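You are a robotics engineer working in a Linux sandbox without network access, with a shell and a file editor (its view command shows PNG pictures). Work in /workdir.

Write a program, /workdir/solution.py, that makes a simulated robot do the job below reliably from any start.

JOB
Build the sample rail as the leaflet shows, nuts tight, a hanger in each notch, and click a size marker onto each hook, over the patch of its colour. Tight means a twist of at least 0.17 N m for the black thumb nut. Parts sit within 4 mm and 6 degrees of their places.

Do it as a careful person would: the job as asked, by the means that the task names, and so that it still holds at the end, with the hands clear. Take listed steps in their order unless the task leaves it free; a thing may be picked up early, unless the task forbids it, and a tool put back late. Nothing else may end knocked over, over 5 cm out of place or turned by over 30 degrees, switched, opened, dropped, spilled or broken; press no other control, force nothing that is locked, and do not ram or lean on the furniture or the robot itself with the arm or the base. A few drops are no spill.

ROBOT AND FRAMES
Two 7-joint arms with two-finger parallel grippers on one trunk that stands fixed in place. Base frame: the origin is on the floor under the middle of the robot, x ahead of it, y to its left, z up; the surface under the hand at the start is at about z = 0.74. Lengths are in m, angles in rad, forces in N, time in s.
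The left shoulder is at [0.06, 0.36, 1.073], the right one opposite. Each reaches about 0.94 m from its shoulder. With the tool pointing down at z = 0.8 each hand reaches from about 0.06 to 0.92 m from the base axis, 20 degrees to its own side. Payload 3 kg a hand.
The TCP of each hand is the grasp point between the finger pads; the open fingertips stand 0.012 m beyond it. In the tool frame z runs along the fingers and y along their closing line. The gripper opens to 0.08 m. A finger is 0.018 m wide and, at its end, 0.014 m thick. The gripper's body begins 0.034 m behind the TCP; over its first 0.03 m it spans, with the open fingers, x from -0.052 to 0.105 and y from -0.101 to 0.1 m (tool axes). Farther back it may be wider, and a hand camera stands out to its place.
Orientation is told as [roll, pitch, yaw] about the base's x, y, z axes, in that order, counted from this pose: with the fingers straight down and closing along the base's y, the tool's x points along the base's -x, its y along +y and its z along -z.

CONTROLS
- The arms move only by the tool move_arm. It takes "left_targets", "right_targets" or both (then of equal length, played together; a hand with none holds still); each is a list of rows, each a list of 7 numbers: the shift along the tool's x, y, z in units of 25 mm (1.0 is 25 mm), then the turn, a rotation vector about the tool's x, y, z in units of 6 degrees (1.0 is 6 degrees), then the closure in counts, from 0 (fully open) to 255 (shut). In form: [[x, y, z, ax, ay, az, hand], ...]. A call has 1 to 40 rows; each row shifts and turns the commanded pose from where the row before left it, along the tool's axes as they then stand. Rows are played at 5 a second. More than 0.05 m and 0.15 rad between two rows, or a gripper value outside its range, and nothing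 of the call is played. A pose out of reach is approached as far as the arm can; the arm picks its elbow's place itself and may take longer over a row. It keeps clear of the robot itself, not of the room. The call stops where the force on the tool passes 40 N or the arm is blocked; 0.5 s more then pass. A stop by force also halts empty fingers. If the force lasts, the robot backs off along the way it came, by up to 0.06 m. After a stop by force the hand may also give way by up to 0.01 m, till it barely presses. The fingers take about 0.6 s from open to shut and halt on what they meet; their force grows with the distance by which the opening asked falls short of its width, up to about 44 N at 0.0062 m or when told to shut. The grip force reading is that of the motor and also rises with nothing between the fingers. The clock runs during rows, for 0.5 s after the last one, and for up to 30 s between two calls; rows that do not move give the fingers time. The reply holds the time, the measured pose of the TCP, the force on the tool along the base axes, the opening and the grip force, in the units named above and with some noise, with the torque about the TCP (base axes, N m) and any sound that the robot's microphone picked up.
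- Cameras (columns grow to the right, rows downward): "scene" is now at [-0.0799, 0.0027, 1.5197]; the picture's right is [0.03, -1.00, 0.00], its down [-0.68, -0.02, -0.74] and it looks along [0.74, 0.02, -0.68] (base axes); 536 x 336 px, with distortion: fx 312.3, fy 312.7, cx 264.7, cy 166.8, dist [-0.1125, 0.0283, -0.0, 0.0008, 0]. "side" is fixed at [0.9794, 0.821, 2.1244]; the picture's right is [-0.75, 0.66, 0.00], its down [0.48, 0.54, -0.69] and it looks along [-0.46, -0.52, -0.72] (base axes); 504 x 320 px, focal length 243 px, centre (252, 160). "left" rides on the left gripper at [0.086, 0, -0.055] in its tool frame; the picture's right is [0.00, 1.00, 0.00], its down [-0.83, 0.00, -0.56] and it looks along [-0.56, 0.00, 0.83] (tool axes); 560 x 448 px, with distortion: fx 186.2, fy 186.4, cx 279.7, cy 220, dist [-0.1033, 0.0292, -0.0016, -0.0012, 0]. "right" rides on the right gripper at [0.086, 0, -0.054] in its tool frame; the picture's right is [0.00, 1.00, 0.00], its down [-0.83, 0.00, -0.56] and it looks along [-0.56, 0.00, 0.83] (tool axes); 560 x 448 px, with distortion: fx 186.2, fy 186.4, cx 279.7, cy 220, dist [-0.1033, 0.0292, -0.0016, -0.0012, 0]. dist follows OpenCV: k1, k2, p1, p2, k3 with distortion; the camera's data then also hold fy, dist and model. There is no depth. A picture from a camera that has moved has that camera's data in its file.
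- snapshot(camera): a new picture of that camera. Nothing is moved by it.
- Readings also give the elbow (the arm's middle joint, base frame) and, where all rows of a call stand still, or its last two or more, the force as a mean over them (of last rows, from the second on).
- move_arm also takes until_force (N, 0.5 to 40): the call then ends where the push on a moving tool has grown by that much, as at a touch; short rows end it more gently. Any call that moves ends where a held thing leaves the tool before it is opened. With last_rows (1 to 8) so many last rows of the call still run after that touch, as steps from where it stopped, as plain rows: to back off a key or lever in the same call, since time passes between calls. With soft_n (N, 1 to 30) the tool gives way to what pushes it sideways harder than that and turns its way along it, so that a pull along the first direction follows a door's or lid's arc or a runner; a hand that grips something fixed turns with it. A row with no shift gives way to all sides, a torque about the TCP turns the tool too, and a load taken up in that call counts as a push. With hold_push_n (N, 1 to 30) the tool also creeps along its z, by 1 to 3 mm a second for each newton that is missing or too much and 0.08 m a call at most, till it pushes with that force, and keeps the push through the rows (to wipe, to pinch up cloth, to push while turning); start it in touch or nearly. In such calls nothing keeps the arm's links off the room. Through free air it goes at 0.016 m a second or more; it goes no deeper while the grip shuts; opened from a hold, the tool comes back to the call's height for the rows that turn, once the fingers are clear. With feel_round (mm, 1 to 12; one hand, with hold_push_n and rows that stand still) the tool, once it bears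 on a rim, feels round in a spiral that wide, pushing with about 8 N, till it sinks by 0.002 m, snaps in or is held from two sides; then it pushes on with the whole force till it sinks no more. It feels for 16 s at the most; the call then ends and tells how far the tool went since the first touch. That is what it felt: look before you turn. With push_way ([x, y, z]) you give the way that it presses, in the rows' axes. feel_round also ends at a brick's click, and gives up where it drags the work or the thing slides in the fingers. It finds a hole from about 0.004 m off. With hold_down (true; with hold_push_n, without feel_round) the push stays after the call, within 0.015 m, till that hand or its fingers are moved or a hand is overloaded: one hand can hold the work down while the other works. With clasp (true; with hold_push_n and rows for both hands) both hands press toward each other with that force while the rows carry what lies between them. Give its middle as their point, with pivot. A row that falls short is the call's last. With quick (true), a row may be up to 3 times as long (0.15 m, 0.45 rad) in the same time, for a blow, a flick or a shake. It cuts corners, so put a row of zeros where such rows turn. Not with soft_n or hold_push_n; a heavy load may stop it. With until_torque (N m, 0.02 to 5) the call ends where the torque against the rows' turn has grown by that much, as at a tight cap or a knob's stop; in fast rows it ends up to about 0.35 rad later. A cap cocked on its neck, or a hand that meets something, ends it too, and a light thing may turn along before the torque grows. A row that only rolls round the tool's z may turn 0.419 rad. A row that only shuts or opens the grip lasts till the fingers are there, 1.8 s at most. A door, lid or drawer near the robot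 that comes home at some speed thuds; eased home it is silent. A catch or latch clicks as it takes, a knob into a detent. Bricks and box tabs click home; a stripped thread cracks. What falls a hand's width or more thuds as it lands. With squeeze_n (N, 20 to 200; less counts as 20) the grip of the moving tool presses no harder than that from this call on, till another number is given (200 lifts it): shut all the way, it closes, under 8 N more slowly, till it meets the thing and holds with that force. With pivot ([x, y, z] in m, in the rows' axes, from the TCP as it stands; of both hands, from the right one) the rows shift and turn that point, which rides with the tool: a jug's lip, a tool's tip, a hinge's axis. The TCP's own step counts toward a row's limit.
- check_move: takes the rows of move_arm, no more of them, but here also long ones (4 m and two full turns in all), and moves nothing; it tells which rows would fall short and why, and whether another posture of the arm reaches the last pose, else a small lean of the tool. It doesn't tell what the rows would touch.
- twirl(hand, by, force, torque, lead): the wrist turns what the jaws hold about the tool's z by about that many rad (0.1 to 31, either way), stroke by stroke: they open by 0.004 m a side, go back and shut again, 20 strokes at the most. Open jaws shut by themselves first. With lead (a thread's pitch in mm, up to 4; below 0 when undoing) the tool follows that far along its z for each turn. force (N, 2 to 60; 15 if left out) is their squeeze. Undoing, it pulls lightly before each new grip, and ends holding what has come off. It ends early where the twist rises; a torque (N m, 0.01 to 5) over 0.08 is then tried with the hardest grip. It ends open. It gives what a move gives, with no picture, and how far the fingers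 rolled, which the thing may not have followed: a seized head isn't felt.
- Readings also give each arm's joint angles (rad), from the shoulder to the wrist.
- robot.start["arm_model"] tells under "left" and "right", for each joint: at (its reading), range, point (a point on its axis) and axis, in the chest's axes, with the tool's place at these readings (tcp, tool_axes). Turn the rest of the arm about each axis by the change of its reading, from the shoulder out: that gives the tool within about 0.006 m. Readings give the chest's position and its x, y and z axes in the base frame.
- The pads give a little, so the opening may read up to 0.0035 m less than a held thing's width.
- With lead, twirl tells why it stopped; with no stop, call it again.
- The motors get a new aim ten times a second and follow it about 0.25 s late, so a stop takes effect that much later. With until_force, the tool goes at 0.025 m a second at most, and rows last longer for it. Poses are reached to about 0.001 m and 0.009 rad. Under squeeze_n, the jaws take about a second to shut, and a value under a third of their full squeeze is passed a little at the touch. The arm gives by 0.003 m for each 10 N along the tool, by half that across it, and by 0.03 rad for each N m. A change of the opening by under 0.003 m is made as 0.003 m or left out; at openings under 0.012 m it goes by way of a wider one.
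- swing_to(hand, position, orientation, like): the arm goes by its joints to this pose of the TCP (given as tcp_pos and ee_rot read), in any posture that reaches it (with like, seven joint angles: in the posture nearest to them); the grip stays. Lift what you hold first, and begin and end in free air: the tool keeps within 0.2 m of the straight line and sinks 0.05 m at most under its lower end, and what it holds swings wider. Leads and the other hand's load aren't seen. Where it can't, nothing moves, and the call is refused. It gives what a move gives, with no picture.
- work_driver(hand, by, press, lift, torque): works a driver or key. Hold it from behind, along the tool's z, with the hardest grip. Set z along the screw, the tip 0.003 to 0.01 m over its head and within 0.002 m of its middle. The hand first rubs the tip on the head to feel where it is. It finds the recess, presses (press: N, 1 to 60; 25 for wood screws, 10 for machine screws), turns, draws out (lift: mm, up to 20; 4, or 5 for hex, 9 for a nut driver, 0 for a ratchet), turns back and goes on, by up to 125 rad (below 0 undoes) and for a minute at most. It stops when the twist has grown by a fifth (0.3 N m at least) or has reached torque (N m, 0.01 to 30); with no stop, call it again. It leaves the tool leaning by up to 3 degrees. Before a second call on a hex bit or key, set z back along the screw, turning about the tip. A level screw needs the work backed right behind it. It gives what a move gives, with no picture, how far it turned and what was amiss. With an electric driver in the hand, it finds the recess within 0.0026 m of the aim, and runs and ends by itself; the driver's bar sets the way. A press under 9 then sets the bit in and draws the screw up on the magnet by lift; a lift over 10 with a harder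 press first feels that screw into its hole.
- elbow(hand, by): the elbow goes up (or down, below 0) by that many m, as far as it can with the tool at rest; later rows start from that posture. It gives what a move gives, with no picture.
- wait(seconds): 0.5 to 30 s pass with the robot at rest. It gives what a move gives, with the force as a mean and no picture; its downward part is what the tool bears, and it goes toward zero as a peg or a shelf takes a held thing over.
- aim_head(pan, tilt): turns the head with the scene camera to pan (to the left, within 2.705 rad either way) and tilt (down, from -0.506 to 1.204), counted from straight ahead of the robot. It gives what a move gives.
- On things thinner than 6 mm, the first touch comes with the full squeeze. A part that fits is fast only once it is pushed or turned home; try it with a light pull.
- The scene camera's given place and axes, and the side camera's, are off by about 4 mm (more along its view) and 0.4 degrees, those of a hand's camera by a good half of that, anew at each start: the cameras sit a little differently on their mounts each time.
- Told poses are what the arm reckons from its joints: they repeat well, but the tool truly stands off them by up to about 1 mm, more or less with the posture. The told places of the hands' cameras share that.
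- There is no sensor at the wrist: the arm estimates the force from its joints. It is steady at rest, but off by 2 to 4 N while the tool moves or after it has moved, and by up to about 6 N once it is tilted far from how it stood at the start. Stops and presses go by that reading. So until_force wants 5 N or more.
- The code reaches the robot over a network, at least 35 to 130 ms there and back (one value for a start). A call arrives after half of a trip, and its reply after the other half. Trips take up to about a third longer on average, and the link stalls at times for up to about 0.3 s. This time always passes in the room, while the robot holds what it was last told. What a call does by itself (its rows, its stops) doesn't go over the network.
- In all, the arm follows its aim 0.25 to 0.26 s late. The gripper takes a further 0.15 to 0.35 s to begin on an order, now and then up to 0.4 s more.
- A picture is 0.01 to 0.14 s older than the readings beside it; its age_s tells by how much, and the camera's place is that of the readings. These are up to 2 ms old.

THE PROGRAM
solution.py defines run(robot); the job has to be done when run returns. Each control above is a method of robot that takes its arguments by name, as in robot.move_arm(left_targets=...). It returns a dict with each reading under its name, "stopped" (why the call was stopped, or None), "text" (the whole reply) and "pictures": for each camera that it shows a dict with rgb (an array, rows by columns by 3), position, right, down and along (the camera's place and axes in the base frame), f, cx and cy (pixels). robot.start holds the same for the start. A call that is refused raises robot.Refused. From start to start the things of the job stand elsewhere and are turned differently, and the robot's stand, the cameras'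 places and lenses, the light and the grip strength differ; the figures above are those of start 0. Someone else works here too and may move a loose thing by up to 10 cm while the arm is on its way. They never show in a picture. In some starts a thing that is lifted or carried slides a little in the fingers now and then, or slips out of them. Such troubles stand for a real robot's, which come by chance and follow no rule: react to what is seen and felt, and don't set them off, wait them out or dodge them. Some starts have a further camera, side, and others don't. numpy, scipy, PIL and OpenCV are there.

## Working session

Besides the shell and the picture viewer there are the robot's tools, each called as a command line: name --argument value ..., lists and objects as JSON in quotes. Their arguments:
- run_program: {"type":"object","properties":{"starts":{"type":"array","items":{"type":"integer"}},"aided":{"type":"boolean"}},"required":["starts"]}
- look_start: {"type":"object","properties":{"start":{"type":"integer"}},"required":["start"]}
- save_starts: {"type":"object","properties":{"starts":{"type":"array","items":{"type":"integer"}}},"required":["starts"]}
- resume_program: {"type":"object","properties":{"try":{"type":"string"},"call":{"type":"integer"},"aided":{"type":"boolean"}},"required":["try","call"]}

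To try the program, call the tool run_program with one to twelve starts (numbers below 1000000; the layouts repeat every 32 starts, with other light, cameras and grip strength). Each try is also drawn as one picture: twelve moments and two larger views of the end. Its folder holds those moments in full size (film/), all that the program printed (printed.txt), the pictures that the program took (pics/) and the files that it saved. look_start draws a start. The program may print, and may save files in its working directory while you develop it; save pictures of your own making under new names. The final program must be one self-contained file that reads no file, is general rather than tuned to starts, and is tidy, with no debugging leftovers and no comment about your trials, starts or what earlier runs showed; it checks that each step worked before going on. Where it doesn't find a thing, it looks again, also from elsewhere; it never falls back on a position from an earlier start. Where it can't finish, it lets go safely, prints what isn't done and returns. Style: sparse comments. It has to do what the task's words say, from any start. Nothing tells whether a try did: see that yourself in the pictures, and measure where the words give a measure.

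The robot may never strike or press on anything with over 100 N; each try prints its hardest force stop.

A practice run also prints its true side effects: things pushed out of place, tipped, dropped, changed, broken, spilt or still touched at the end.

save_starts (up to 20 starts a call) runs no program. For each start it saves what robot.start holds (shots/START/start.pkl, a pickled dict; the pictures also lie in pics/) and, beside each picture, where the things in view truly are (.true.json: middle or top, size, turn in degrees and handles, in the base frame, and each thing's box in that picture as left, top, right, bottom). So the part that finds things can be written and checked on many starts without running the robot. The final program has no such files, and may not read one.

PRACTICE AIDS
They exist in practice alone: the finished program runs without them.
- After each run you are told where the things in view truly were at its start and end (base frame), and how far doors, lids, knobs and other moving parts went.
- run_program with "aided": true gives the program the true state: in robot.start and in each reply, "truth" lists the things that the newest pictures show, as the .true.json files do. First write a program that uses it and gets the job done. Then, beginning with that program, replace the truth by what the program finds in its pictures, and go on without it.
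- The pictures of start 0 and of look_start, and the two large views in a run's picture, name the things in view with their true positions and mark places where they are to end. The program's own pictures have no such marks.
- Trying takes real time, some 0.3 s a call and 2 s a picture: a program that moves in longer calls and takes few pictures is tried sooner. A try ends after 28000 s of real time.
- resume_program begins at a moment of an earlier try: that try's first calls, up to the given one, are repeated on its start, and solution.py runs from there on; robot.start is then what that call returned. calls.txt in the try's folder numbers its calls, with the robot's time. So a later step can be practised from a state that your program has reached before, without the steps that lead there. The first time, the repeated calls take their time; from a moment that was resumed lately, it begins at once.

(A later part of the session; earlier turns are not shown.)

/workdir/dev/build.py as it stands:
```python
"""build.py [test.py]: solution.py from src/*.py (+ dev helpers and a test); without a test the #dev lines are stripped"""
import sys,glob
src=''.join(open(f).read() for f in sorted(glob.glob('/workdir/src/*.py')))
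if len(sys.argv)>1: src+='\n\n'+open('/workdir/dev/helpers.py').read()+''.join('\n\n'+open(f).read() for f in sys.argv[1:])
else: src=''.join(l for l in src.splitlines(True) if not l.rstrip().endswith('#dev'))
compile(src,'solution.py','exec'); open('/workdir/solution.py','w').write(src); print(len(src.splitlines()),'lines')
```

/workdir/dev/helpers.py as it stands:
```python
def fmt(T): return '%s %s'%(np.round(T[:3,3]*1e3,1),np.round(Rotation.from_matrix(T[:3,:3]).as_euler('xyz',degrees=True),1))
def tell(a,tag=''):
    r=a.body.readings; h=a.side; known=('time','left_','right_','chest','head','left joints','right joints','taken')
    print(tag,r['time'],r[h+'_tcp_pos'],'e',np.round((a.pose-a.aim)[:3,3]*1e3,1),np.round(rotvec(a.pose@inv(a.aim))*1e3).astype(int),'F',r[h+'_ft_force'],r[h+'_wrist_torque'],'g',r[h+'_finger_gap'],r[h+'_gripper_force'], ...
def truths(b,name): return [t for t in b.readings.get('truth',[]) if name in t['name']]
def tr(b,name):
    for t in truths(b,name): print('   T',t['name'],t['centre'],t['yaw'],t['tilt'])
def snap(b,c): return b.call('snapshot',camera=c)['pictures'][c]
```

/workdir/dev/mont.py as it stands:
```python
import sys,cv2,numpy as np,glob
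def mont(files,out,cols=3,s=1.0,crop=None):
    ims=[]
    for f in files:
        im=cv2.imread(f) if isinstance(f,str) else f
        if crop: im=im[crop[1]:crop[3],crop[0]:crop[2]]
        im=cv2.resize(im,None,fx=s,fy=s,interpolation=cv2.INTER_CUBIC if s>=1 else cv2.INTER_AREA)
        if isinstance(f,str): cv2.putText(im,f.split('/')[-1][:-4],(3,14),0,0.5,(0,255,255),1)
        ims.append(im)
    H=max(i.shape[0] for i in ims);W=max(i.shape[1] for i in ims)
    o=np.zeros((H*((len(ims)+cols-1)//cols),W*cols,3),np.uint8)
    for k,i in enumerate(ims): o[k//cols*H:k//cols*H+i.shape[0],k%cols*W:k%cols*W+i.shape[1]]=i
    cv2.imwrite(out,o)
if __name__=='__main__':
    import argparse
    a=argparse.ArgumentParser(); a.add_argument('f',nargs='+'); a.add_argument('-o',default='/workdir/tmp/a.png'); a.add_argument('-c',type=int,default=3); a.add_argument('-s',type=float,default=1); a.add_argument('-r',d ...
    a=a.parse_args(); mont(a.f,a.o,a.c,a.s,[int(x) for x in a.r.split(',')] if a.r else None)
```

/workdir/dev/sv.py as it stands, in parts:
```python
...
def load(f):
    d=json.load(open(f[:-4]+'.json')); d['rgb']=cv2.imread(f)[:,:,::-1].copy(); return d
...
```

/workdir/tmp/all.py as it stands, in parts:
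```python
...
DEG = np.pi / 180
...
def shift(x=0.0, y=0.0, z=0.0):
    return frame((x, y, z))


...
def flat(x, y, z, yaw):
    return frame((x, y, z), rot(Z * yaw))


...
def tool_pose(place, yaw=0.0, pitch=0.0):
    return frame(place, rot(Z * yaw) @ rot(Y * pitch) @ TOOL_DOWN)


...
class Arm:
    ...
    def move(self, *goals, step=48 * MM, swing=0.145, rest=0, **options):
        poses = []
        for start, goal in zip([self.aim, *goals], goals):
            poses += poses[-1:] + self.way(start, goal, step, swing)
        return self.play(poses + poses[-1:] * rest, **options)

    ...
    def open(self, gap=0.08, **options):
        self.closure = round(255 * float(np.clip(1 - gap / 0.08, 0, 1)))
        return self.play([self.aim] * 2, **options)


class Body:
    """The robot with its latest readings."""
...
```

run_program --starts '[1,3,4,6,7,8,9,10,11,12,13,14]' --aided true

```text
start 1: the program ran to its end; ended at 153 s after 140 calls; force stops 0; side effects: none; picture: runs/013_start1/film.png
truly, at the start (base frame, m): rail foot middle [0.753, -0.047, 0.759], turned -15.0 degrees; rail post middle [0.709, -0.244, 0.765], turned -90.0 degrees; rail post middle [0.709, -0.292, 0.765], turned -90.0 degrees; notched rail middle [0.751, -0.196, 0.765], turned 0.0 degrees; small hanger middle [0.813, 0.435, 0.812], turned -14.0 degrees; small hanger middle [0.804, 0.4, 0.812], turned -14.0 degrees; small hanger middle [0.796, 0.365, 0.812], turned -14.0 degrees; small hanger middle [0.787, 0.33, 0.812], turned -14.0 degrees; small hanger middle [0.778, 0.295, 0.812], turned -14.0 degrees; small hanger middle [0.77, 0.26, 0.812], turned -14.0 degrees; black thumb nut middle [0.861, -0.296, 0.754], turned 180.0 degrees; yellow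 size marker middle [0.778, -0.349, 0.758], turned 0.0 degrees; orange size marker middle [0.587, -0.288, 0.756], turned -139.0 degrees; red size marker middle [0.832, -0.349, 0.758], turned 0.0 degrees; purple size marker middle [0.67, -0.349, 0.758], turned 0.0 degrees; blue size marker middle [0.659, -0.394, 0.748], turned 176.0 degrees
truly, at the end (base frame, m): rail foot middle [0.753, -0.047, 0.759], turned -15.0 degrees; rail post middle [0.71, -0.245, 0.765], turned -90.0 degrees; rail post middle [0.709, -0.292, 0.765], turned -90.0 degrees; notched rail middle [0.751, -0.196, 0.765], turned 0.0 degrees; small hanger middle [0.813, 0.435, 0.812], turned -14.0 degrees; small hanger middle [0.804, 0.4, 0.812], turned -14.0 degrees; small hanger middle [0.798, 0.365, 0.812], turned -14.0 degrees; small hanger middle [0.789, 0.33, 0.812], turned -14.0 degrees; small hanger middle [0.776, 0.286, 0.812], turned -14.0 degrees; small hanger middle [0.77, 0.26, 0.812], turned -14.0 degrees; black thumb nut middle [0.876, -0.369, 0.754], turned -130.0 degrees; black thumb nut middle [0.861, -0.296, 0.754], turned 180.0 degrees; yellow size marker middle [0.778, -0.349, 0.758], turned 0.0 degrees; orange size marker middle [0.587, -0.288, 0.756], turned -139.0 degrees; red size marker middle [0.832, -0.349, 0.758], turned 0.0 degrees; purple size marker middle [0.67, -0.349, 0.758], turned 0.0 degrees
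SLID small 0 46.8 [ 0.0012 -0.0025  0.0005] [0.786, 0.33, 1.001] -14.0 0 0.0027 0.0027
SLID small 3 53.1 [ 0.0008 -0.0026  0.0019] [0.786, 0.33, 0.833] -14.0 0 0.0027 0.0027
grip 153.3

start 3: the program ran to its end; ended at 159 s after 133 calls; force stops 0; side effects: none; picture: runs/013_start3/film.png
truly, at the start (base frame, m): rail foot middle [0.78, 0.029, 0.759], turned 147.0 degrees; rail post middle [0.763, -0.25, 0.765], turned -90.0 degrees; rail post middle [0.763, -0.298, 0.765], turned -90.0 degrees; notched rail middle [0.836, -0.199, 0.765], turned 0.0 degrees; small hanger middle [0.745, 0.435, 0.812], turned -1.0 degrees; small hanger middle [0.745, 0.399, 0.812], turned -1.0 degrees; small hanger middle [0.744, 0.363, 0.812], turned -1.0 degrees; small hanger middle [0.744, 0.327, 0.812], turned -1.0 degrees; small hanger middle [0.743, 0.291, 0.812], turned -1.0 degrees; small hanger middle [0.743, 0.255, 0.812], turned -1.0 degrees; black thumb nut middle [0.933, -0.383, 0.754], turned -8.0 degrees; black thumb nut middle [0.777, -0.335, 0.754], turned 94.0 degrees; yellow size marker middle [0.797, -0.38, 0.756], turned -110.0 degrees; orange size marker middle [0.616, -0.375, 0.75], turned -64.0 degrees; red size marker middle [0.886, -0.355, 0.758], turned 0.0 degrees; purple size marker middle [0.724, -0.355, 0.758], turned 0.0 degrees
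truly, at the end (base frame, m): rail foot middle [0.78, 0.029, 0.759], turned 147.0 degrees; rail post middle [0.762, -0.25, 0.765], turned -90.0 degrees; rail post middle [0.763, -0.298, 0.765], turned -90.0 degrees; notched rail middle [0.836, -0.199, 0.765], turned 0.0 degrees; small hanger middle [0.746, 0.436, 0.812], turned -1.0 degrees; small hanger middle [0.746, 0.399, 0.812], turned -1.0 degrees; small hanger middle [0.752, 0.354, 0.823], turned -1.0 degrees; small hanger middle [0.745, 0.308, 0.824], turned -1.0 degrees; small hanger middle [0.743, 0.282, 0.812], turned -1.0 degrees; small hanger middle [0.743, 0.256, 0.812], turned -1.0 degrees; black thumb nut middle [0.933, -0.383, 0.754], turned -8.0 degrees; black thumb nut middle [0.777, -0.335, 0.754], turned 94.0 degrees; yellow size marker middle [0.797, -0.38, 0.756], turned -110.0 degrees; orange size marker middle [0.616, -0.375, 0.75], turned -64.0 degrees; red size marker middle [0.886, -0.355, 0.758], turned 0.0 degrees; purple size marker middle [0.724, -0.355, 0.758], turned 0.0 degrees
grip 159.2

start 4: the program ran to its end; ended at 136 s after 122 calls; force stops 1, the hardest at 54 N; side effects: none; picture: runs/013_start4/film.png
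truly, at the start (base frame, m): rail foot middle [0.739, -0.099, 0.759], turned 164.0 degrees; rail post middle [0.697, -0.351, 0.765], turned -87.0 degrees; rail post middle [0.699, -0.399, 0.765], turned -87.0 degrees; notched rail middle [0.736, -0.301, 0.765], turned 3.0 degrees; small hanger middle [0.745, 0.36, 0.812], turned 19.0 degrees; small hanger middle [0.757, 0.326, 0.812], turned 19.0 degrees; small hanger middle [0.769, 0.292, 0.812], turned 19.0 degrees; small hanger middle [0.78, 0.258, 0.812], turned 19.0 degrees; small hanger middle [0.792, 0.224, 0.812], turned 19.0 degrees; small hanger middle [0.804, 0.19, 0.812], turned 19.0 degrees; black thumb nut middle [0.867, -0.333, 0.754], turned -56.0 degrees; black thumb nut middle [0.83, -0.489, 0.748], turned 21.0 degrees; yellow size marker middle [0.771, -0.452, 0.758], turned 3.0 degrees; orange size marker middle [0.582, -0.395, 0.756], turned 125.0 degrees; red size marker middle [0.831, -0.391, 0.756], turned 27.0 degrees; purple size marker middle [0.63, -0.467, 0.756], turned -20.0 degrees
truly, at the end (base frame, m): rail foot middle [0.739, -0.099, 0.759], turned 164.0 degrees; rail post middle [0.697, -0.353, 0.765], turned -87.0 degrees; rail post middle [0.699, -0.399, 0.765], turned -87.0 degrees; notched rail middle [0.736, -0.301, 0.765], turned 3.0 degrees; small hanger middle [0.745, 0.36, 0.812], turned 19.0 degrees; small hanger middle [0.758, 0.326, 0.812], turned 19.0 degrees; small hanger middle [0.766, 0.301, 0.812], turned 19.0 degrees; small hanger middle [0.773, 0.283, 0.822], turned 19.0 degrees; small hanger middle [0.792, 0.224, 0.812], turned 19.0 degrees; small hanger middle [0.806, 0.19, 0.812], turned 19.0 degrees; black thumb nut middle [0.867, -0.333, 0.754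], turned -56.0 degrees; black thumb nut middle [0.83, -0.489, 0.748], turned 21.0 degrees; yellow size marker middle [0.771, -0.452, 0.758], turned 3.0 degrees; orange size marker middle [0.582, -0.395, 0.756], turned 125.0 degrees; red size marker middle [0.831, -0.391, 0.756], turned 27.0 degrees; purple size marker middle [0.63, -0.467, 0.756], turned -20.0 degrees
SLID small 0 10.0 [ 0.0004 -0.0006 -0.0049] [0.804, 0.189, 1.007] 19.0 0 0.0061 0.0058
small leg 1 11.8 [0.8032, 0.0637, 1.0938] e [0. 0. 0.] [0 0 0] F [-1.4, 0.2, -1.6] [0.0, -0.06, -0.04] g 0.0058 25.3 ['left hand out of reach, approached as far as the arm can: row 4 (row 4: the arm is stretched; short by 0.024 m and 0.0 rad)']
SLID small 1 13.4 [ 0.0006  0.0001 -0.0058] [0.804, 0.064, 1.023] 19.0 0 0.0061 0.0058
MOVED {'name': 'small hanger', 'centre': [0.769, 0.292, 0.812], 'size': [0.24, 0.007, 0.129], 'yaw': 19.0, 'tilt': 0, 'foot_top_z': [0.748, 0.877]} {'name': 'small hanger', 'centre': [0.765, 0.301, 0.812], 'size': [0.24, 0.007, 0.129], 'yaw': 19.0, 'tilt': 10, 'foot_top_z': [0.748, 0.876]}
SLID small 0 64.1 [ 0.0155 -0.0374 -0.1768] [0.773, 0.283, 0.823] 19.0 26 0.0042 0.0
SLID small 3 68.6 [ 0.0004  0.0052 -0.0174] [0.758, 0.326, 0.812] 19.0 0 0.0042 0.0
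grip 136.4

start 6: the program ran to its end; ended at 131 s after 125 calls; force stops 0; side effects: none; picture: runs/013_start6/film.png
truly, at the start (base frame, m): rail foot middle [0.731, 0.046, 0.759], turned 52.0 degrees; rail post middle [0.713, -0.25, 0.765], turned -90.0 degrees; rail post middle [0.713, -0.298, 0.765], turned -90.0 degrees; notched rail middle [0.755, -0.202, 0.765], turned 0.0 degrees; small hanger middle [0.711, 0.468, 0.812], turned 3.0 degrees; small hanger middle [0.712, 0.432, 0.812], turned 3.0 degrees; small hanger middle [0.714, 0.396, 0.812], turned 3.0 degrees; small hanger middle [0.716, 0.361, 0.812], turned 3.0 degrees; small hanger middle [0.718, 0.325, 0.812], turned 3.0 degrees; small hanger middle [0.72, 0.289, 0.812], turned 3.0 degrees; black thumb nut middle [0.886, -0.255, 0.754], turned -75.0 degrees; black thumb nut middle [0.891, -0.362, 0.754], turned 30.0 degrees; yellow size marker middle [0.857, -0.313, 0.756], turned -111.0 degrees; orange size marker middle [0.607, -0.354, 0.756], turned -40.0 degrees; red size marker middle [0.836, -0.355, 0.758], turned 0.0 degrees; purple size marker middle [0.674, -0.355, 0.758], turned 0.0 degrees
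truly, at the end (base frame, m): rail foot middle [0.731, 0.046, 0.759], turned 52.0 degrees; rail post middle [0.712, -0.25, 0.765], turned -90.0 degrees; rail post middle [0.713, -0.298, 0.765], turned -90.0 degrees; notched rail middle [0.755, -0.202, 0.765], turned 0.0 degrees; small hanger middle [0.711, 0.468, 0.812], turned 3.0 degrees; small hanger middle [0.714, 0.432, 0.812], turned 3.0 degrees; small hanger middle [0.716, 0.396, 0.812], turned 3.0 degrees; small hanger middle [0.717, 0.36, 0.812], turned 3.0 degrees; small hanger middle [0.719, 0.315, 0.812], turned 3.0 degrees; small hanger middle [0.72, 0.288, 0.812], turned 3.0 degrees; black thumb nut middle [0.886, -0.255, 0.754], turned -75.0 degrees; black thumb nut middle [0.891, -0.362, 0.754], turned 30.0 degrees; yellow size marker middle [0.857, -0.313, 0.756], turned -111.0 degrees; orange size marker middle [0.607, -0.354, 0.756], turned -40.0 degrees; red size marker middle [0.836, -0.355, 0.758], turned 0.0 degrees; purple size marker middle [0.674, -0.355, 0.758], turned 0.0 degrees
small leg 0 24.0 [0.7175, 0.326, 1.0228] e [0. 0. 0.] [0 0 0] F [0.1, 0.4, 0.6] [-0.07, 0.06, -0.11] g 0.0 17.5 ['stopped in row 4 (left hand): the held thing left the tool; the commanded pose is now the measured one']
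SLID small 0 25.6 [ 0.0004  0.0082 -0.1452] [0.718, 0.334, 0.812] 3.0 9 0.006 0.0
SLID small 0 33.7 [ 0.0019 -0.0034  0.0007] [0.715, 0.361, 1.001] 3.0 0 0.0028 0.0028
SLID small 3 37.8 [ 0.0024 -0.0033  0.0003] [0.716, 0.361, 0.831] 3.0 0 0.0028 0.0028
grip 131.3

start 7: the program ran to its end; ended at 167 s after 145 calls; force stops 0; side effects: none; picture: runs/013_start7/film.png
truly, at the start (base frame, m): rail foot middle [0.751, 0.028, 0.759], turned 103.0 degrees; rail post middle [0.713, -0.25, 0.765], turned -90.0 degrees; rail post middle [0.713, -0.298, 0.765], turned -90.0 degrees; notched rail middle [0.755, -0.202, 0.765], turned 0.0 degrees; small hanger middle [0.766, 0.456, 0.812], turned -11.0 degrees; small hanger middle [0.759, 0.421, 0.812], turned -11.0 degrees; small hanger middle [0.752, 0.385, 0.812], turned -11.0 degrees; small hanger middle [0.746, 0.35, 0.812], turned -11.0 degrees; small hanger middle [0.739, 0.315, 0.812], turned -11.0 degrees; small hanger middle [0.732, 0.279, 0.812], turned -11.0 degrees; black thumb nut middle [0.861, -0.263, 0.754], turned 57.0 degrees; black thumb nut middle [0.668, -0.394, 0.748], turned -84.0 degrees; yellow size marker middle [0.782, -0.355, 0.758], turned 0.0 degrees; orange size marker middle [0.578, -0.376, 0.753], turned 47.0 degrees; red size marker middle [0.836, -0.355, 0.758], turned 0.0 degrees; purple size marker middle [0.832, -0.409, 0.75], turned -10.0 degrees
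truly, at the end (base frame, m): rail foot middle [0.751, 0.028, 0.759], turned 103.0 degrees; rail post middle [0.712, -0.249, 0.765], turned -90.0 degrees; rail post middle [0.713, -0.298, 0.765], turned -90.0 degrees; notched rail middle [0.755, -0.202, 0.765], turned 0.0 degrees; small hanger middle [0.767, 0.456, 0.812], turned -11.0 degrees; small hanger middle [0.756, 0.401, 0.824], turned -11.0 degrees; small hanger middle [0.751, 0.376, 0.812], turned -11.0 degrees; small hanger middle [0.74, 0.313, 0.815], turned -11.0 degrees; small hanger middle [0.735, 0.288, 0.822], turned -11.0 degrees; small hanger middle [0.731, 0.269, 0.812], turned -11.0 degrees; black thumb nut middle [0.861, -0.263, 0.754], turned 57.0 degrees; black thumb nut middle [0.668, -0.394, 0.748], turned -84.0 degrees; yellow size marker middle [0.782, -0.355, 0.758], turned 0.0 degrees; orange size marker middle [0.578, -0.376, 0.753], turned 47.0 degrees; red size marker middle [0.836, -0.355, 0.758], turned 0.0 degrees; purple size marker middle [0.832, -0.409, 0.75], turned -10.0 degrees
SLID post 3 140.8 [-0.0009  0.0014 -0.0026] [0.712, -0.249, 0.792] -90.0 87 0.0175 0.0175
grip 166.6

start 8: the program ran to its end; ended at 159 s after 142 calls; force stops 1, the hardest at 45 N; side effects: none; picture: runs/013_start8/film.png
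truly, at the start (base frame, m): rail foot middle [0.758, 0.012, 0.759], turned 38.0 degrees; rail post middle [0.713, -0.25, 0.765], turned -90.0 degrees; rail post middle [0.713, -0.298, 0.765], turned -90.0 degrees; notched rail middle [0.755, -0.202, 0.765], turned 0.0 degrees; small hanger middle [0.759, 0.462, 0.812], turned -6.0 degrees; small hanger middle [0.755, 0.426, 0.812], turned -6.0 degrees; small hanger middle [0.751, 0.39, 0.812], turned -6.0 degrees; small hanger middle [0.747, 0.354, 0.812], turned -6.0 degrees; small hanger middle [0.743, 0.319, 0.812], turned -6.0 degrees; small hanger middle [0.739, 0.283, 0.812], turned -6.0 degrees; black thumb nut middle [0.865, -0.248, 0.754], turned 180.0 degrees; black thumb nut middle [0.865, -0.302, 0.754], turned 180.0 degrees; yellow size marker middle [0.797, -0.335, 0.756], turned -104.0 degrees; orange size marker middle [0.585, -0.377, 0.754], turned 123.0 degrees; red size marker middle [0.765, -0.396, 0.753], turned 82.0 degrees; purple size marker middle [0.649, -0.395, 0.753], turned 52.0 degrees
truly, at the end (base frame, m): rail foot middle [0.758, 0.012, 0.759], turned 38.0 degrees; rail post middle [0.711, -0.251, 0.765], turned -90.0 degrees; rail post middle [0.713, -0.298, 0.765], turned -90.0 degrees; notched rail middle [0.755, -0.202, 0.765], turned 0.0 degrees; small hanger middle [0.76, 0.462, 0.812], turned -6.0 degrees; small hanger middle [0.758, 0.426, 0.812], turned -6.0 degrees; small hanger middle [0.754, 0.39, 0.812], turned -6.0 degrees; small hanger middle [0.748, 0.354, 0.812], turned -6.0 degrees; small hanger middle [0.742, 0.319, 0.812], turned -6.0 degrees; small hanger middle [0.74, 0.283, 0.812], turned -6.0 degrees; black thumb nut middle [0.865, -0.248, 0.754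], turned 180.0 degrees; black thumb nut middle [0.865, -0.302, 0.754], turned 180.0 degrees; yellow size marker middle [0.797, -0.335, 0.756], turned -104.0 degrees; orange size marker middle [0.585, -0.377, 0.754], turned 123.0 degrees; red size marker middle [0.765, -0.396, 0.753], turned 82.0 degrees; purple size marker middle [0.649, -0.395, 0.753], turned 52.0 degrees
SLID small 0 47.5 [ 0.0009 -0.0031 -0.1825] [0.747, 0.354, 0.812] -6.0 0 0.0078 0.0
SLID small 3 53.2 [ 0.001  -0.0027 -0.0119] [0.747, 0.354, 0.812] -6.0 0 0.0078 0.0
SLID small 0 89.2 [ 0.0014 -0.0006 -0.0032] [0.757, 0.425, 1.009] -6.0 0 0.006 0.0057
SLID small 3 93.5 [ 0.0013 -0.0003 -0.0038] [0.756, 0.426, 0.838] -6.0 0 0.006 0.0057
grip 158.7

start 9: the program ran to its end; ended at 158 s after 144 calls; force stops 0; side effects: none; picture: runs/013_start9/film.png
truly, at the start (base frame, m): rail foot middle [0.748, -0.033, 0.759], turned -177.0 degrees; rail post middle [0.728, -0.243, 0.765], turned -96.0 degrees; rail post middle [0.723, -0.291, 0.765], turned -96.0 degrees; notched rail middle [0.775, -0.2, 0.765], turned -6.0 degrees; small hanger middle [0.702, 0.468, 0.812], turned 12.0 degrees; small hanger middle [0.71, 0.433, 0.812], turned 12.0 degrees; small hanger middle [0.717, 0.398, 0.812], turned 12.0 degrees; small hanger middle [0.725, 0.363, 0.812], turned 12.0 degrees; small hanger middle [0.733, 0.328, 0.812], turned 12.0 degrees; small hanger middle [0.741, 0.293, 0.812], turned 12.0 degrees; black thumb nut middle [0.879, -0.258, 0.754], turned 174.0 degrees; black thumb nut middle [0.874, -0.311, 0.754], turned 174.0 degrees; yellow size marker middle [0.664, -0.325, 0.756], turned 29.0 degrees; orange size marker middle [0.587, -0.323, 0.753], turned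 153.0 degrees; red size marker middle [0.839, -0.361, 0.758], turned -6.0 degrees; purple size marker middle [0.857, -0.391, 0.756], turned 169.0 degrees
truly, at the end (base frame, m): rail foot middle [0.748, -0.033, 0.759], turned -177.0 degrees; rail post middle [0.728, -0.241, 0.765], turned -96.0 degrees; rail post middle [0.723, -0.291, 0.765], turned -96.0 degrees; notched rail middle [0.775, -0.2, 0.765], turned -6.0 degrees; small hanger middle [0.702, 0.468, 0.812], turned 12.0 degrees; small hanger middle [0.712, 0.434, 0.812], turned 12.0 degrees; small hanger middle [0.717, 0.398, 0.812], turned 12.0 degrees; small hanger middle [0.727, 0.354, 0.812], turned 12.0 degrees; small hanger middle [0.734, 0.328, 0.812], turned 12.0 degrees; small hanger middle [0.741, 0.293, 0.812], turned 12.0 degrees; black thumb nut middle [0.879, -0.258, 0.754], turned 174.0 degrees; black thumb nut middle [0.874, -0.311, 0.754], turned 174.0 degrees; yellow size marker middle [0.664, -0.325, 0.756], turned 29.0 degrees; orange size marker middle [0.587, -0.323, 0.753], turned 154.0 degrees; red size marker middle [0.839, -0.361, 0.758], turned -6.0 degrees; purple size marker middle [0.857, -0.391, 0.756], turned 169.0 degrees
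SLID small 3 52.8 [-0.0003  0.     -0.0049] [0.725, 0.363, 0.837] 12.0 0 0.006 0.0056
SLID small 0 87.6 [-0.0002 -0.0003 -0.0026] [0.71, 0.434, 1.01] 12.0 0 0.006 0.006
SLID small 3 91.8 [ 0.001  -0.0002 -0.0028] [0.711, 0.433, 0.839] 12.0 1 0.006 0.006
grip 158.2

start 10: the program ran to its end; ended at 146 s after 132 calls; force stops 0; side effects: none; picture: runs/013_start10/film.png
truly, at the start (base frame, m): rail foot middle [0.689, -0.064, 0.759], turned -104.0 degrees; rail post middle [0.713, -0.35, 0.765], turned -90.0 degrees; rail post middle [0.713, -0.398, 0.765], turned -90.0 degrees; notched rail middle [0.755, -0.302, 0.765], turned 0.0 degrees; small hanger middle [0.712, 0.37, 0.812], turned 3.0 degrees; small hanger middle [0.714, 0.334, 0.812], turned 3.0 degrees; small hanger middle [0.716, 0.298, 0.812], turned 3.0 degrees; small hanger middle [0.717, 0.262, 0.812], turned 3.0 degrees; small hanger middle [0.719, 0.226, 0.812], turned 3.0 degrees; small hanger middle [0.721, 0.19, 0.812], turned 3.0 degrees; black thumb nut middle [0.865, -0.348, 0.754], turned 180.0 degrees; black thumb nut middle [0.844, -0.391, 0.754], turned 9.0 degrees; yellow size marker middle [0.643, -0.492, 0.754], turned 118.0 degrees; orange size marker middle [0.578, -0.382, 0.753], turned 135.0 degrees; red size marker middle [0.879, -0.472, 0.756], turned 42.0 degrees; purple size marker middle [0.694, -0.5, 0.752], turned 80.0 degrees
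truly, at the end (base frame, m): rail foot middle [0.689, -0.064, 0.759], turned -104.0 degrees; rail post middle [0.714, -0.349, 0.765], turned -90.0 degrees; rail post middle [0.713, -0.398, 0.765], turned -90.0 degrees; notched rail middle [0.755, -0.302, 0.765], turned 0.0 degrees; small hanger middle [0.713, 0.369, 0.812], turned 3.0 degrees; small hanger middle [0.718, 0.343, 0.812], turned 3.0 degrees; small hanger middle [0.717, 0.297, 0.812], turned 3.0 degrees; small hanger middle [0.717, 0.271, 0.812], turned 3.0 degrees; small hanger middle [0.72, 0.252, 0.822], turned 3.0 degrees; small hanger middle [0.721, 0.189, 0.812], turned 3.0 degrees; black thumb nut middle [0.865, -0.348, 0.754], turned 180.0 degrees; black thumb nut middle [0.844, -0.391, 0.754], turned 9.0 degrees; yellow size marker middle [0.643, -0.492, 0.754], turned 118.0 degrees; orange size marker middle [0.578, -0.382, 0.753], turned 135.0 degrees; red size marker middle [0.879, -0.472, 0.756], turned 42.0 degrees; purple size marker middle [0.693, -0.5, 0.752], turned 80.0 degrees
MOVED {'name': 'small hanger', 'centre': [0.717, 0.262, 0.812], 'size': [0.24, 0.007, 0.129], 'yaw': 3.0, 'tilt': 0, 'foot_top_z': [0.748, 0.877]} {'name': 'small hanger', 'centre': [0.717, 0.272, 0.812], 'size': [0.24, 0.007, 0.129], 'yaw': 3.0, 'tilt': 10, 'foot_top_z': [0.748, 0.876]}
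SLID small 0 50.6 [ 0.0041 -0.0455 -0.176 ] [0.719, 0.252, 0.823] 3.0 26 0.0 0.0
SLID small 3 54.9 [ 0.0011  0.0003 -0.0175] [0.716, 0.297, 0.812] 3.0 0 0.0 0.0
grip 145.7

start 11: the program ran to its end; ended at 157 s after 145 calls; force stops 2, the hardest at 47 N; side effects: none; picture: runs/013_start11/film.png
truly, at the start (base frame, m): rail foot middle [0.755, -0.061, 0.759], turned -82.0 degrees; rail post middle [0.703, -0.347, 0.765], turned -90.0 degrees; rail post middle [0.703, -0.395, 0.765], turned -90.0 degrees; notched rail middle [0.745, -0.299, 0.765], turned 0.0 degrees; small hanger middle [0.777, 0.363, 0.812], turned -19.0 degrees; small hanger middle [0.765, 0.329, 0.812], turned -19.0 degrees; small hanger middle [0.754, 0.295, 0.812], turned -19.0 degrees; small hanger middle [0.743, 0.26, 0.812], turned -19.0 degrees; small hanger middle [0.731, 0.226, 0.812], turned -19.0 degrees; small hanger middle [0.72, 0.192, 0.812], turned -19.0 degrees; black thumb nut middle [0.843, -0.345, 0.754], turned 8.0 degrees; black thumb nut middle [0.855, -0.398, 0.754], turned -180.0 degrees; yellow size marker middle [0.668, -0.5, 0.751], turned -146.0 degrees; orange size marker middle [0.586, -0.473, 0.756], turned -17.0 degrees; red size marker middle [0.777, -0.494, 0.753], turned -122.0 degrees; purple size marker middle [0.664, -0.452, 0.758], turned 0.0 degrees
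truly, at the end (base frame, m): rail foot middle [0.755, -0.061, 0.759], turned -82.0 degrees; rail post middle [0.703, -0.348, 0.765], turned -90.0 degrees; rail post middle [0.703, -0.395, 0.765], turned -90.0 degrees; notched rail middle [0.745, -0.299, 0.765], turned 0.0 degrees; small hanger middle [0.777, 0.363, 0.812], turned -19.0 degrees; small hanger middle [0.768, 0.328, 0.812], turned -19.0 degrees; small hanger middle [0.755, 0.294, 0.812], turned -19.0 degrees; small hanger middle [0.743, 0.251, 0.812], turned -19.0 degrees; small hanger middle [0.733, 0.216, 0.812], turned -19.0 degrees; small hanger middle [0.719, 0.183, 0.812], turned -19.0 degrees; black thumb nut middle [0.843, -0.345, 0.754], turned 8.0 degrees; black thumb nut middle [0.855, -0.398, 0.754], turned -180.0 degrees; yellow size marker middle [0.668, -0.5, 0.751], turned -146.0 degrees; orange size marker middle [0.586, -0.473, 0.756], turned -17.0 degrees; red size marker middle [0.777, -0.494, 0.753], turned -122.0 degrees; purple size marker middle [0.664, -0.452, 0.758], turned 0.0 degrees
SLID small 0 45.0 [-0.0006 -0.0037  0.0001] [0.742, 0.26, 1.001] -19.0 0 0.0027 0.0026
SLID small 3 49.2 [-0.0003 -0.0039  0.0013] [0.743, 0.26, 0.831] -19.0 1 0.0027 0.0027
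back 53.0 [0.7469, 0.2619, 0.9021] e [0. 0. 0.] [0 0 0] F [-1.5, 1.5, 3.3] [-0.13, 0.2, -0.04] g 0.0029 40.0 ['stops so far: 1, the hardest at 47 N', 'stopped in row 4 (left hand): the force on the tool passed its limit at 47 N (the readings are from after the stop); the commanded pose is now the measured one']
SLID small 0 63.2 [ 0.0035  0.0023 -0.1817] [0.754, 0.294, 0.812] -19.0 0 0.0 0.0
SLID small 3 67.4 [ 0.0021  0.0026 -0.0104] [0.754, 0.294, 0.812] -19.0 0 0.0 0.0
grip 156.8

start 12: the program ran to its end; ended at 141 s after 134 calls; force stops 1, the hardest at 53 N; side effects: none; picture: runs/013_start12/film.png
truly, at the start (base frame, m): rail foot middle [0.727, 0.081, 0.759], turned -106.0 degrees; rail post middle [0.713, -0.2, 0.765], turned -90.0 degrees; rail post middle [0.713, -0.248, 0.765], turned -90.0 degrees; notched rail middle [0.755, -0.152, 0.765], turned 0.0 degrees; small hanger middle [0.744, 0.512, 0.812], turned -12.0 degrees; small hanger middle [0.737, 0.477, 0.812], turned -12.0 degrees; small hanger middle [0.729, 0.442, 0.812], turned -12.0 degrees; small hanger middle [0.722, 0.406, 0.812], turned -12.0 degrees; small hanger middle [0.715, 0.371, 0.812], turned -12.0 degrees; small hanger middle [0.707, 0.336, 0.812], turned -12.0 degrees; black thumb nut middle [0.865, -0.198, 0.754], turned 180.0 degrees; black thumb nut middle [0.882, -0.267, 0.754], turned -98.0 degrees; yellow size marker middle [0.756, -0.347, 0.753], turned 115.0 degrees; orange size marker middle [0.601, -0.334, 0.756], turned -28.0 degrees; red size marker middle [0.816, -0.32, 0.756], turned 159.0 degrees; purple size marker middle [0.888, -0.32, 0.756], turned -85.0 degrees
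truly, at the end (base frame, m): rail foot middle [0.727, 0.081, 0.759], turned -106.0 degrees; rail post middle [0.714, -0.2, 0.765], turned -90.0 degrees; rail post middle [0.713, -0.248, 0.765], turned -90.0 degrees; notched rail middle [0.755, -0.152, 0.765], turned 0.0 degrees; small hanger middle [0.744, 0.512, 0.812], turned -12.0 degrees; small hanger middle [0.739, 0.476, 0.812], turned -12.0 degrees; small hanger middle [0.73, 0.442, 0.812], turned -12.0 degrees; small hanger middle [0.723, 0.394, 0.824], turned -12.0 degrees; small hanger middle [0.715, 0.371, 0.812], turned -12.0 degrees; small hanger middle [0.713, 0.349, 0.824], turned -12.0 degrees; black thumb nut middle [0.865, -0.198, 0.754], turned 180.0 degrees; black thumb nut middle [0.882, -0.267, 0.754], turned -98.0 degrees; yellow size marker middle [0.756, -0.347, 0.753], turned 115.0 degrees; orange size marker middle [0.601, -0.334, 0.756], turned -28.0 degrees; red size marker middle [0.816, -0.32, 0.756], turned 159.0 degrees; purple size marker middle [0.888, -0.32, 0.756], turned -85.0 degrees
MOVED {'name': 'small hanger', 'centre': [0.715, 0.371, 0.812], 'size': [0.24, 0.007, 0.129], 'yaw': -12.0, 'tilt': 0, 'foot_top_z': [0.748, 0.877]} {'name': 'small hanger', 'centre': [0.717, 0.38, 0.812], 'size': [0.24, 0.007, 0.129], 'yaw': -12.0, 'tilt': 9, 'foot_top_z': [0.748, 0.876]}
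SLID small 0 30.8 [ 0.0017 -0.0035  0.0001] [0.722, 0.406, 1.0] -12.0 0 0.0027 0.0027
SLID small 3 36.4 [ 0.0023 -0.0032  0.0018] [0.723, 0.406, 0.832] -12.0 0 0.0027 0.0027
back 40.3 [0.7259, 0.4081, 0.9017] e [0. 0. 0.] [0 0 0] F [-1.2, -1.9, 4.9] [0.02, -0.09, 0.09] g 0.003 37.8 ['stops so far: 1, the hardest at 53 N', 'stopped in row 3 (left hand): the force on the tool passed its limit at 53 N (the readings are from after the stop); the commanded pose is now the measured one']
grip 141.3

start 13: the program ran to its end; ended at 140 s after 128 calls; force stops 1, the hardest at 40 N; side effects: none; picture: runs/013_start13/film.png
truly, at the start (base frame, m): rail foot middle [0.758, 0.043, 0.759], turned 125.0 degrees; rail post middle [0.717, -0.252, 0.765], turned -87.0 degrees; rail post middle [0.72, -0.3, 0.765], turned -87.0 degrees; notched rail middle [0.757, -0.202, 0.765], turned 3.0 degrees; small hanger middle [0.743, 0.461, 0.812], turned 17.0 degrees; small hanger middle [0.754, 0.427, 0.812], turned 17.0 degrees; small hanger middle [0.764, 0.392, 0.812], turned 17.0 degrees; small hanger middle [0.775, 0.358, 0.812], turned 17.0 degrees; small hanger middle [0.785, 0.324, 0.812], turned 17.0 degrees; small hanger middle [0.796, 0.289, 0.812], turned 17.0 degrees; black thumb nut middle [0.869, -0.243, 0.754], turned -177.0 degrees; black thumb nut middle [0.851, -0.301, 0.754], turned -35.0 degrees; yellow size marker middle [0.791, -0.354, 0.758], turned 3.0 degrees; orange size marker middle [0.582, -0.261, 0.753], turned 55.0 degrees; red size marker middle [0.845, -0.351, 0.758], turned 3.0 degrees; purple size marker middle [0.732, -0.353, 0.756], turned -128.0 degrees
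truly, at the end (base frame, m): rail foot middle [0.758, 0.043, 0.759], turned 125.0 degrees; rail post middle [0.716, -0.252, 0.765], turned -87.0 degrees; rail post middle [0.72, -0.3, 0.765], turned -87.0 degrees; notched rail middle [0.757, -0.202, 0.765], turned 3.0 degrees; small hanger middle [0.744, 0.461, 0.812], turned 17.0 degrees; small hanger middle [0.745, 0.433, 0.824], turned 17.0 degrees; small hanger middle [0.764, 0.393, 0.812], turned 17.0 degrees; small hanger middle [0.774, 0.362, 0.813], turned 17.0 degrees; small hanger middle [0.781, 0.343, 0.824], turned 17.0 degrees; small hanger middle [0.797, 0.29, 0.812], turned 17.0 degrees; black thumb nut middle [0.869, -0.243, 0.754], turned -177.0 degrees; black thumb nut middle [0.851, -0.301, 0.754], turned -35.0 degrees; yellow size marker middle [0.791, -0.354, 0.758], turned 3.0 degrees; orange size marker middle [0.582, -0.261, 0.753], turned 55.0 degrees; red size marker middle [0.845, -0.351, 0.758], turned 3.0 degrees; purple size marker middle [0.732, -0.353, 0.756], turned -128.0 degrees
MOVED {'name': 'small hanger', 'centre': [0.775, 0.358, 0.812], 'size': [0.24, 0.007, 0.129], 'yaw': 17.0, 'tilt': 0, 'foot_top_z': [0.748, 0.877]} {'name': 'small hanger', 'centre': [0.772, 0.367, 0.812], 'size': [0.24, 0.007, 0.129], 'yaw': 17.0, 'tilt': 9, 'foot_top_z': [0.748, 0.876]}
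back 78.2 [0.7536, 0.4269, 0.8957] e [0. 0. 0.] [0 0 0] F [-0.2, -0.3, -0.1] [0.17, -0.03, 0.11] g 0.0061 28.0 ['stops so far: 1, the hardest at 40 N', 'stopped in row 3 (left hand): the force on the tool passed its limit at 40 N (the readings are from after the stop); the commanded pose is now the measured one']
grip 139.5

start 14: the program ran to its end; ended at 149 s after 136 calls; force stops 0; side effects: none; picture: runs/013_start14/film.png
truly, at the start (base frame, m): rail foot middle [0.74, -0.055, 0.759], turned 136.0 degrees; rail post middle [0.713, -0.35, 0.765], turned -90.0 degrees; rail post middle [0.713, -0.398, 0.765], turned -90.0 degrees; notched rail middle [0.755, -0.302, 0.765], turned 0.0 degrees; small hanger middle [0.756, 0.369, 0.812], turned -11.0 degrees; small hanger middle [0.749, 0.333, 0.812], turned -11.0 degrees; small hanger middle [0.742, 0.298, 0.812], turned -11.0 degrees; small hanger middle [0.735, 0.263, 0.812], turned -11.0 degrees; small hanger middle [0.728, 0.227, 0.812], turned -11.0 degrees; small hanger middle [0.721, 0.192, 0.812], turned -11.0 degrees; black thumb nut middle [0.865, -0.348, 0.754], turned 180.0 degrees; black thumb nut middle [0.877, -0.439, 0.754], turned -22.0 degrees; yellow size marker middle [0.644, -0.457, 0.756], turned -173.0 degrees; orange size marker middle [0.599, -0.475, 0.756], turned -18.0 degrees; red size marker middle [0.77, -0.445, 0.756], turned 39.0 degrees; purple size marker middle [0.702, -0.497, 0.753], turned -141.0 degrees
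truly, at the end (base frame, m): rail foot middle [0.74, -0.055, 0.759], turned 136.0 degrees; rail post middle [0.712, -0.352, 0.765], turned -90.0 degrees; rail post middle [0.713, -0.398, 0.765], turned -90.0 degrees; notched rail middle [0.755, -0.302, 0.765], turned 0.0 degrees; small hanger middle [0.756, 0.369, 0.812], turned -11.0 degrees; small hanger middle [0.749, 0.334, 0.812], turned -11.0 degrees; small hanger middle [0.739, 0.272, 0.823], turned -11.0 degrees; small hanger middle [0.734, 0.253, 0.812], turned -11.0 degrees; small hanger middle [0.729, 0.227, 0.812], turned -11.0 degrees; small hanger middle [0.722, 0.192, 0.812], turned -11.0 degrees; black thumb nut middle [0.865, -0.348, 0.754], turned 180.0 degrees; black thumb nut middle [0.877, -0.439, 0.754], turned -22.0 degrees; yellow size marker middle [0.644, -0.457, 0.756], turned -173.0 degrees; orange size marker middle [0.599, -0.475, 0.756], turned -18.0 degrees; red size marker middle [0.77, -0.445, 0.756], turned 39.0 degrees; purple size marker middle [0.702, -0.497, 0.753], turned -141.0 degrees
grip 149.1
```

```bash
cd /workdir
python3 - <<'E'
import sys; sys.path.insert(0,'dev'); sys.path.insert(0,'tmp')
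import json,glob,cv2
from mont import mont
for i in range(32):
    for f in glob.glob(f'shots/{i}/pics/*.true.json'):
        for t in json.load(open(f))['things']:
            if any(k in t['name'] for k in('leaf','rack','board','tray','cloth','cart')): print(i,t['name'],t['centre'],t['size'],t['yaw'],t['tilt'],t['foot_top_z'])
mont([f'shots/{i}/pics/000_scene.png' for i in (1,3,4,5,9,10,16,20,22,26,28,31)],'tmp/a.png',4,1.15,(60,30,480,270))
E
```

```text
(no output)
```

View /workdir/tmp/a.png

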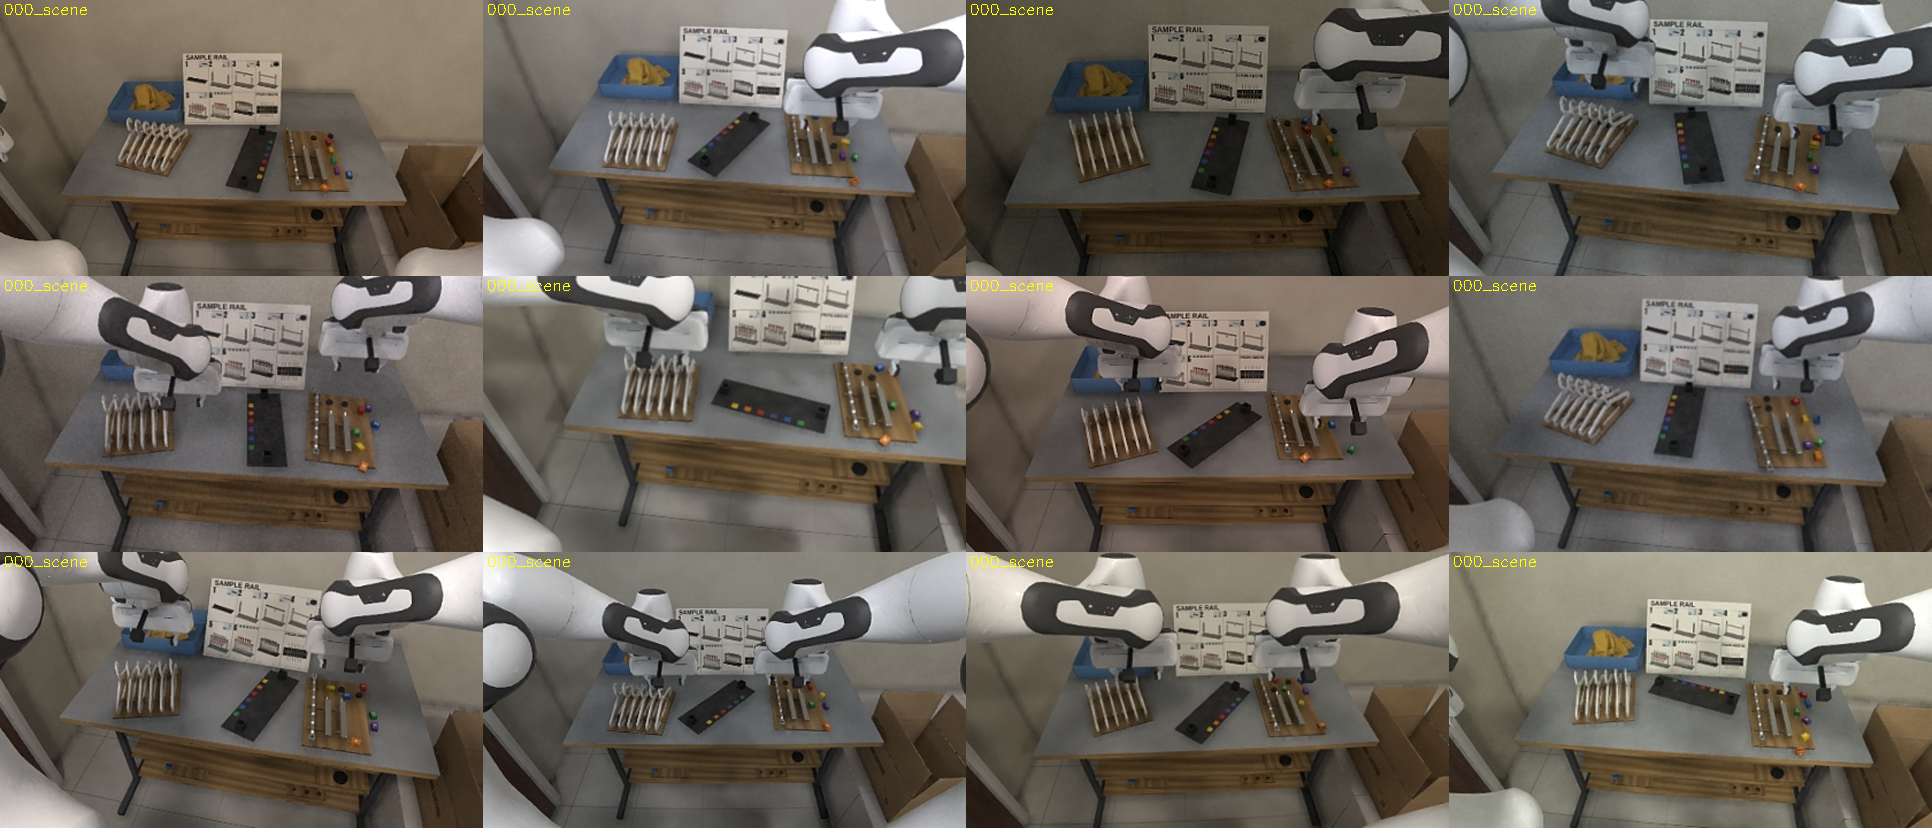

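```bash
cd /workdir
cat > tests/t7.py <<'E'
import pickle
def run(robot):
    b=Body(robot); T=sorted(truths(b,'post'),key=lambda t:-t['centre'][1]); out=[]
    def shot(a,P,c=None):
        if P is not None: a.move(P)
        p=snap(b,c or a.side); out.append(dict(side=c or a.side,pic=p,pose=a.pose,gap=a.gap,truth=b.readings['truth']))
    b.left.move(tool_pose((0.45,0.5,1.08))); b.right.move(tool_pose((0.45,-0.5,1.08))); shot(b.left,None,'scene')
    T=sorted(truths(b,'post'),key=lambda t:-t['centre'][1])
    shot(b.left,tool_pose((0.68,0.38,1.03))); shot(b.left,tool_pose((0.66,0.12,1.02))); b.left.move(tool_pose((0.45,0.5,1.08)))
    shot(b.right,tool_pose((0.66,-0.08,1.0))); shot(b.right,tool_pose((0.69,-0.36,1.0)))
    B=flat(*T[0]['centre'][:2],0.74,(T[0]['yaw']+90)*DEG)@shift(0.042,-0.032)
    for x,y,yaw,pitch in((-0.09,0.04,-20,0),(-0.09,-0.1,20,0),(0.04,-0.11,25,-10),(0.04,0.03,-20,-10)):
        shot(b.right,B@tool_pose((x,y,0.12),yaw*DEG,pitch*DEG))
    pickle.dump(dict(shots=out,start={k:v for k,v in robot.start.items()}),open('survey.pkl','wb'))
E
python3 dev/build.py tests/t7.py
```

```text
479 lines
```

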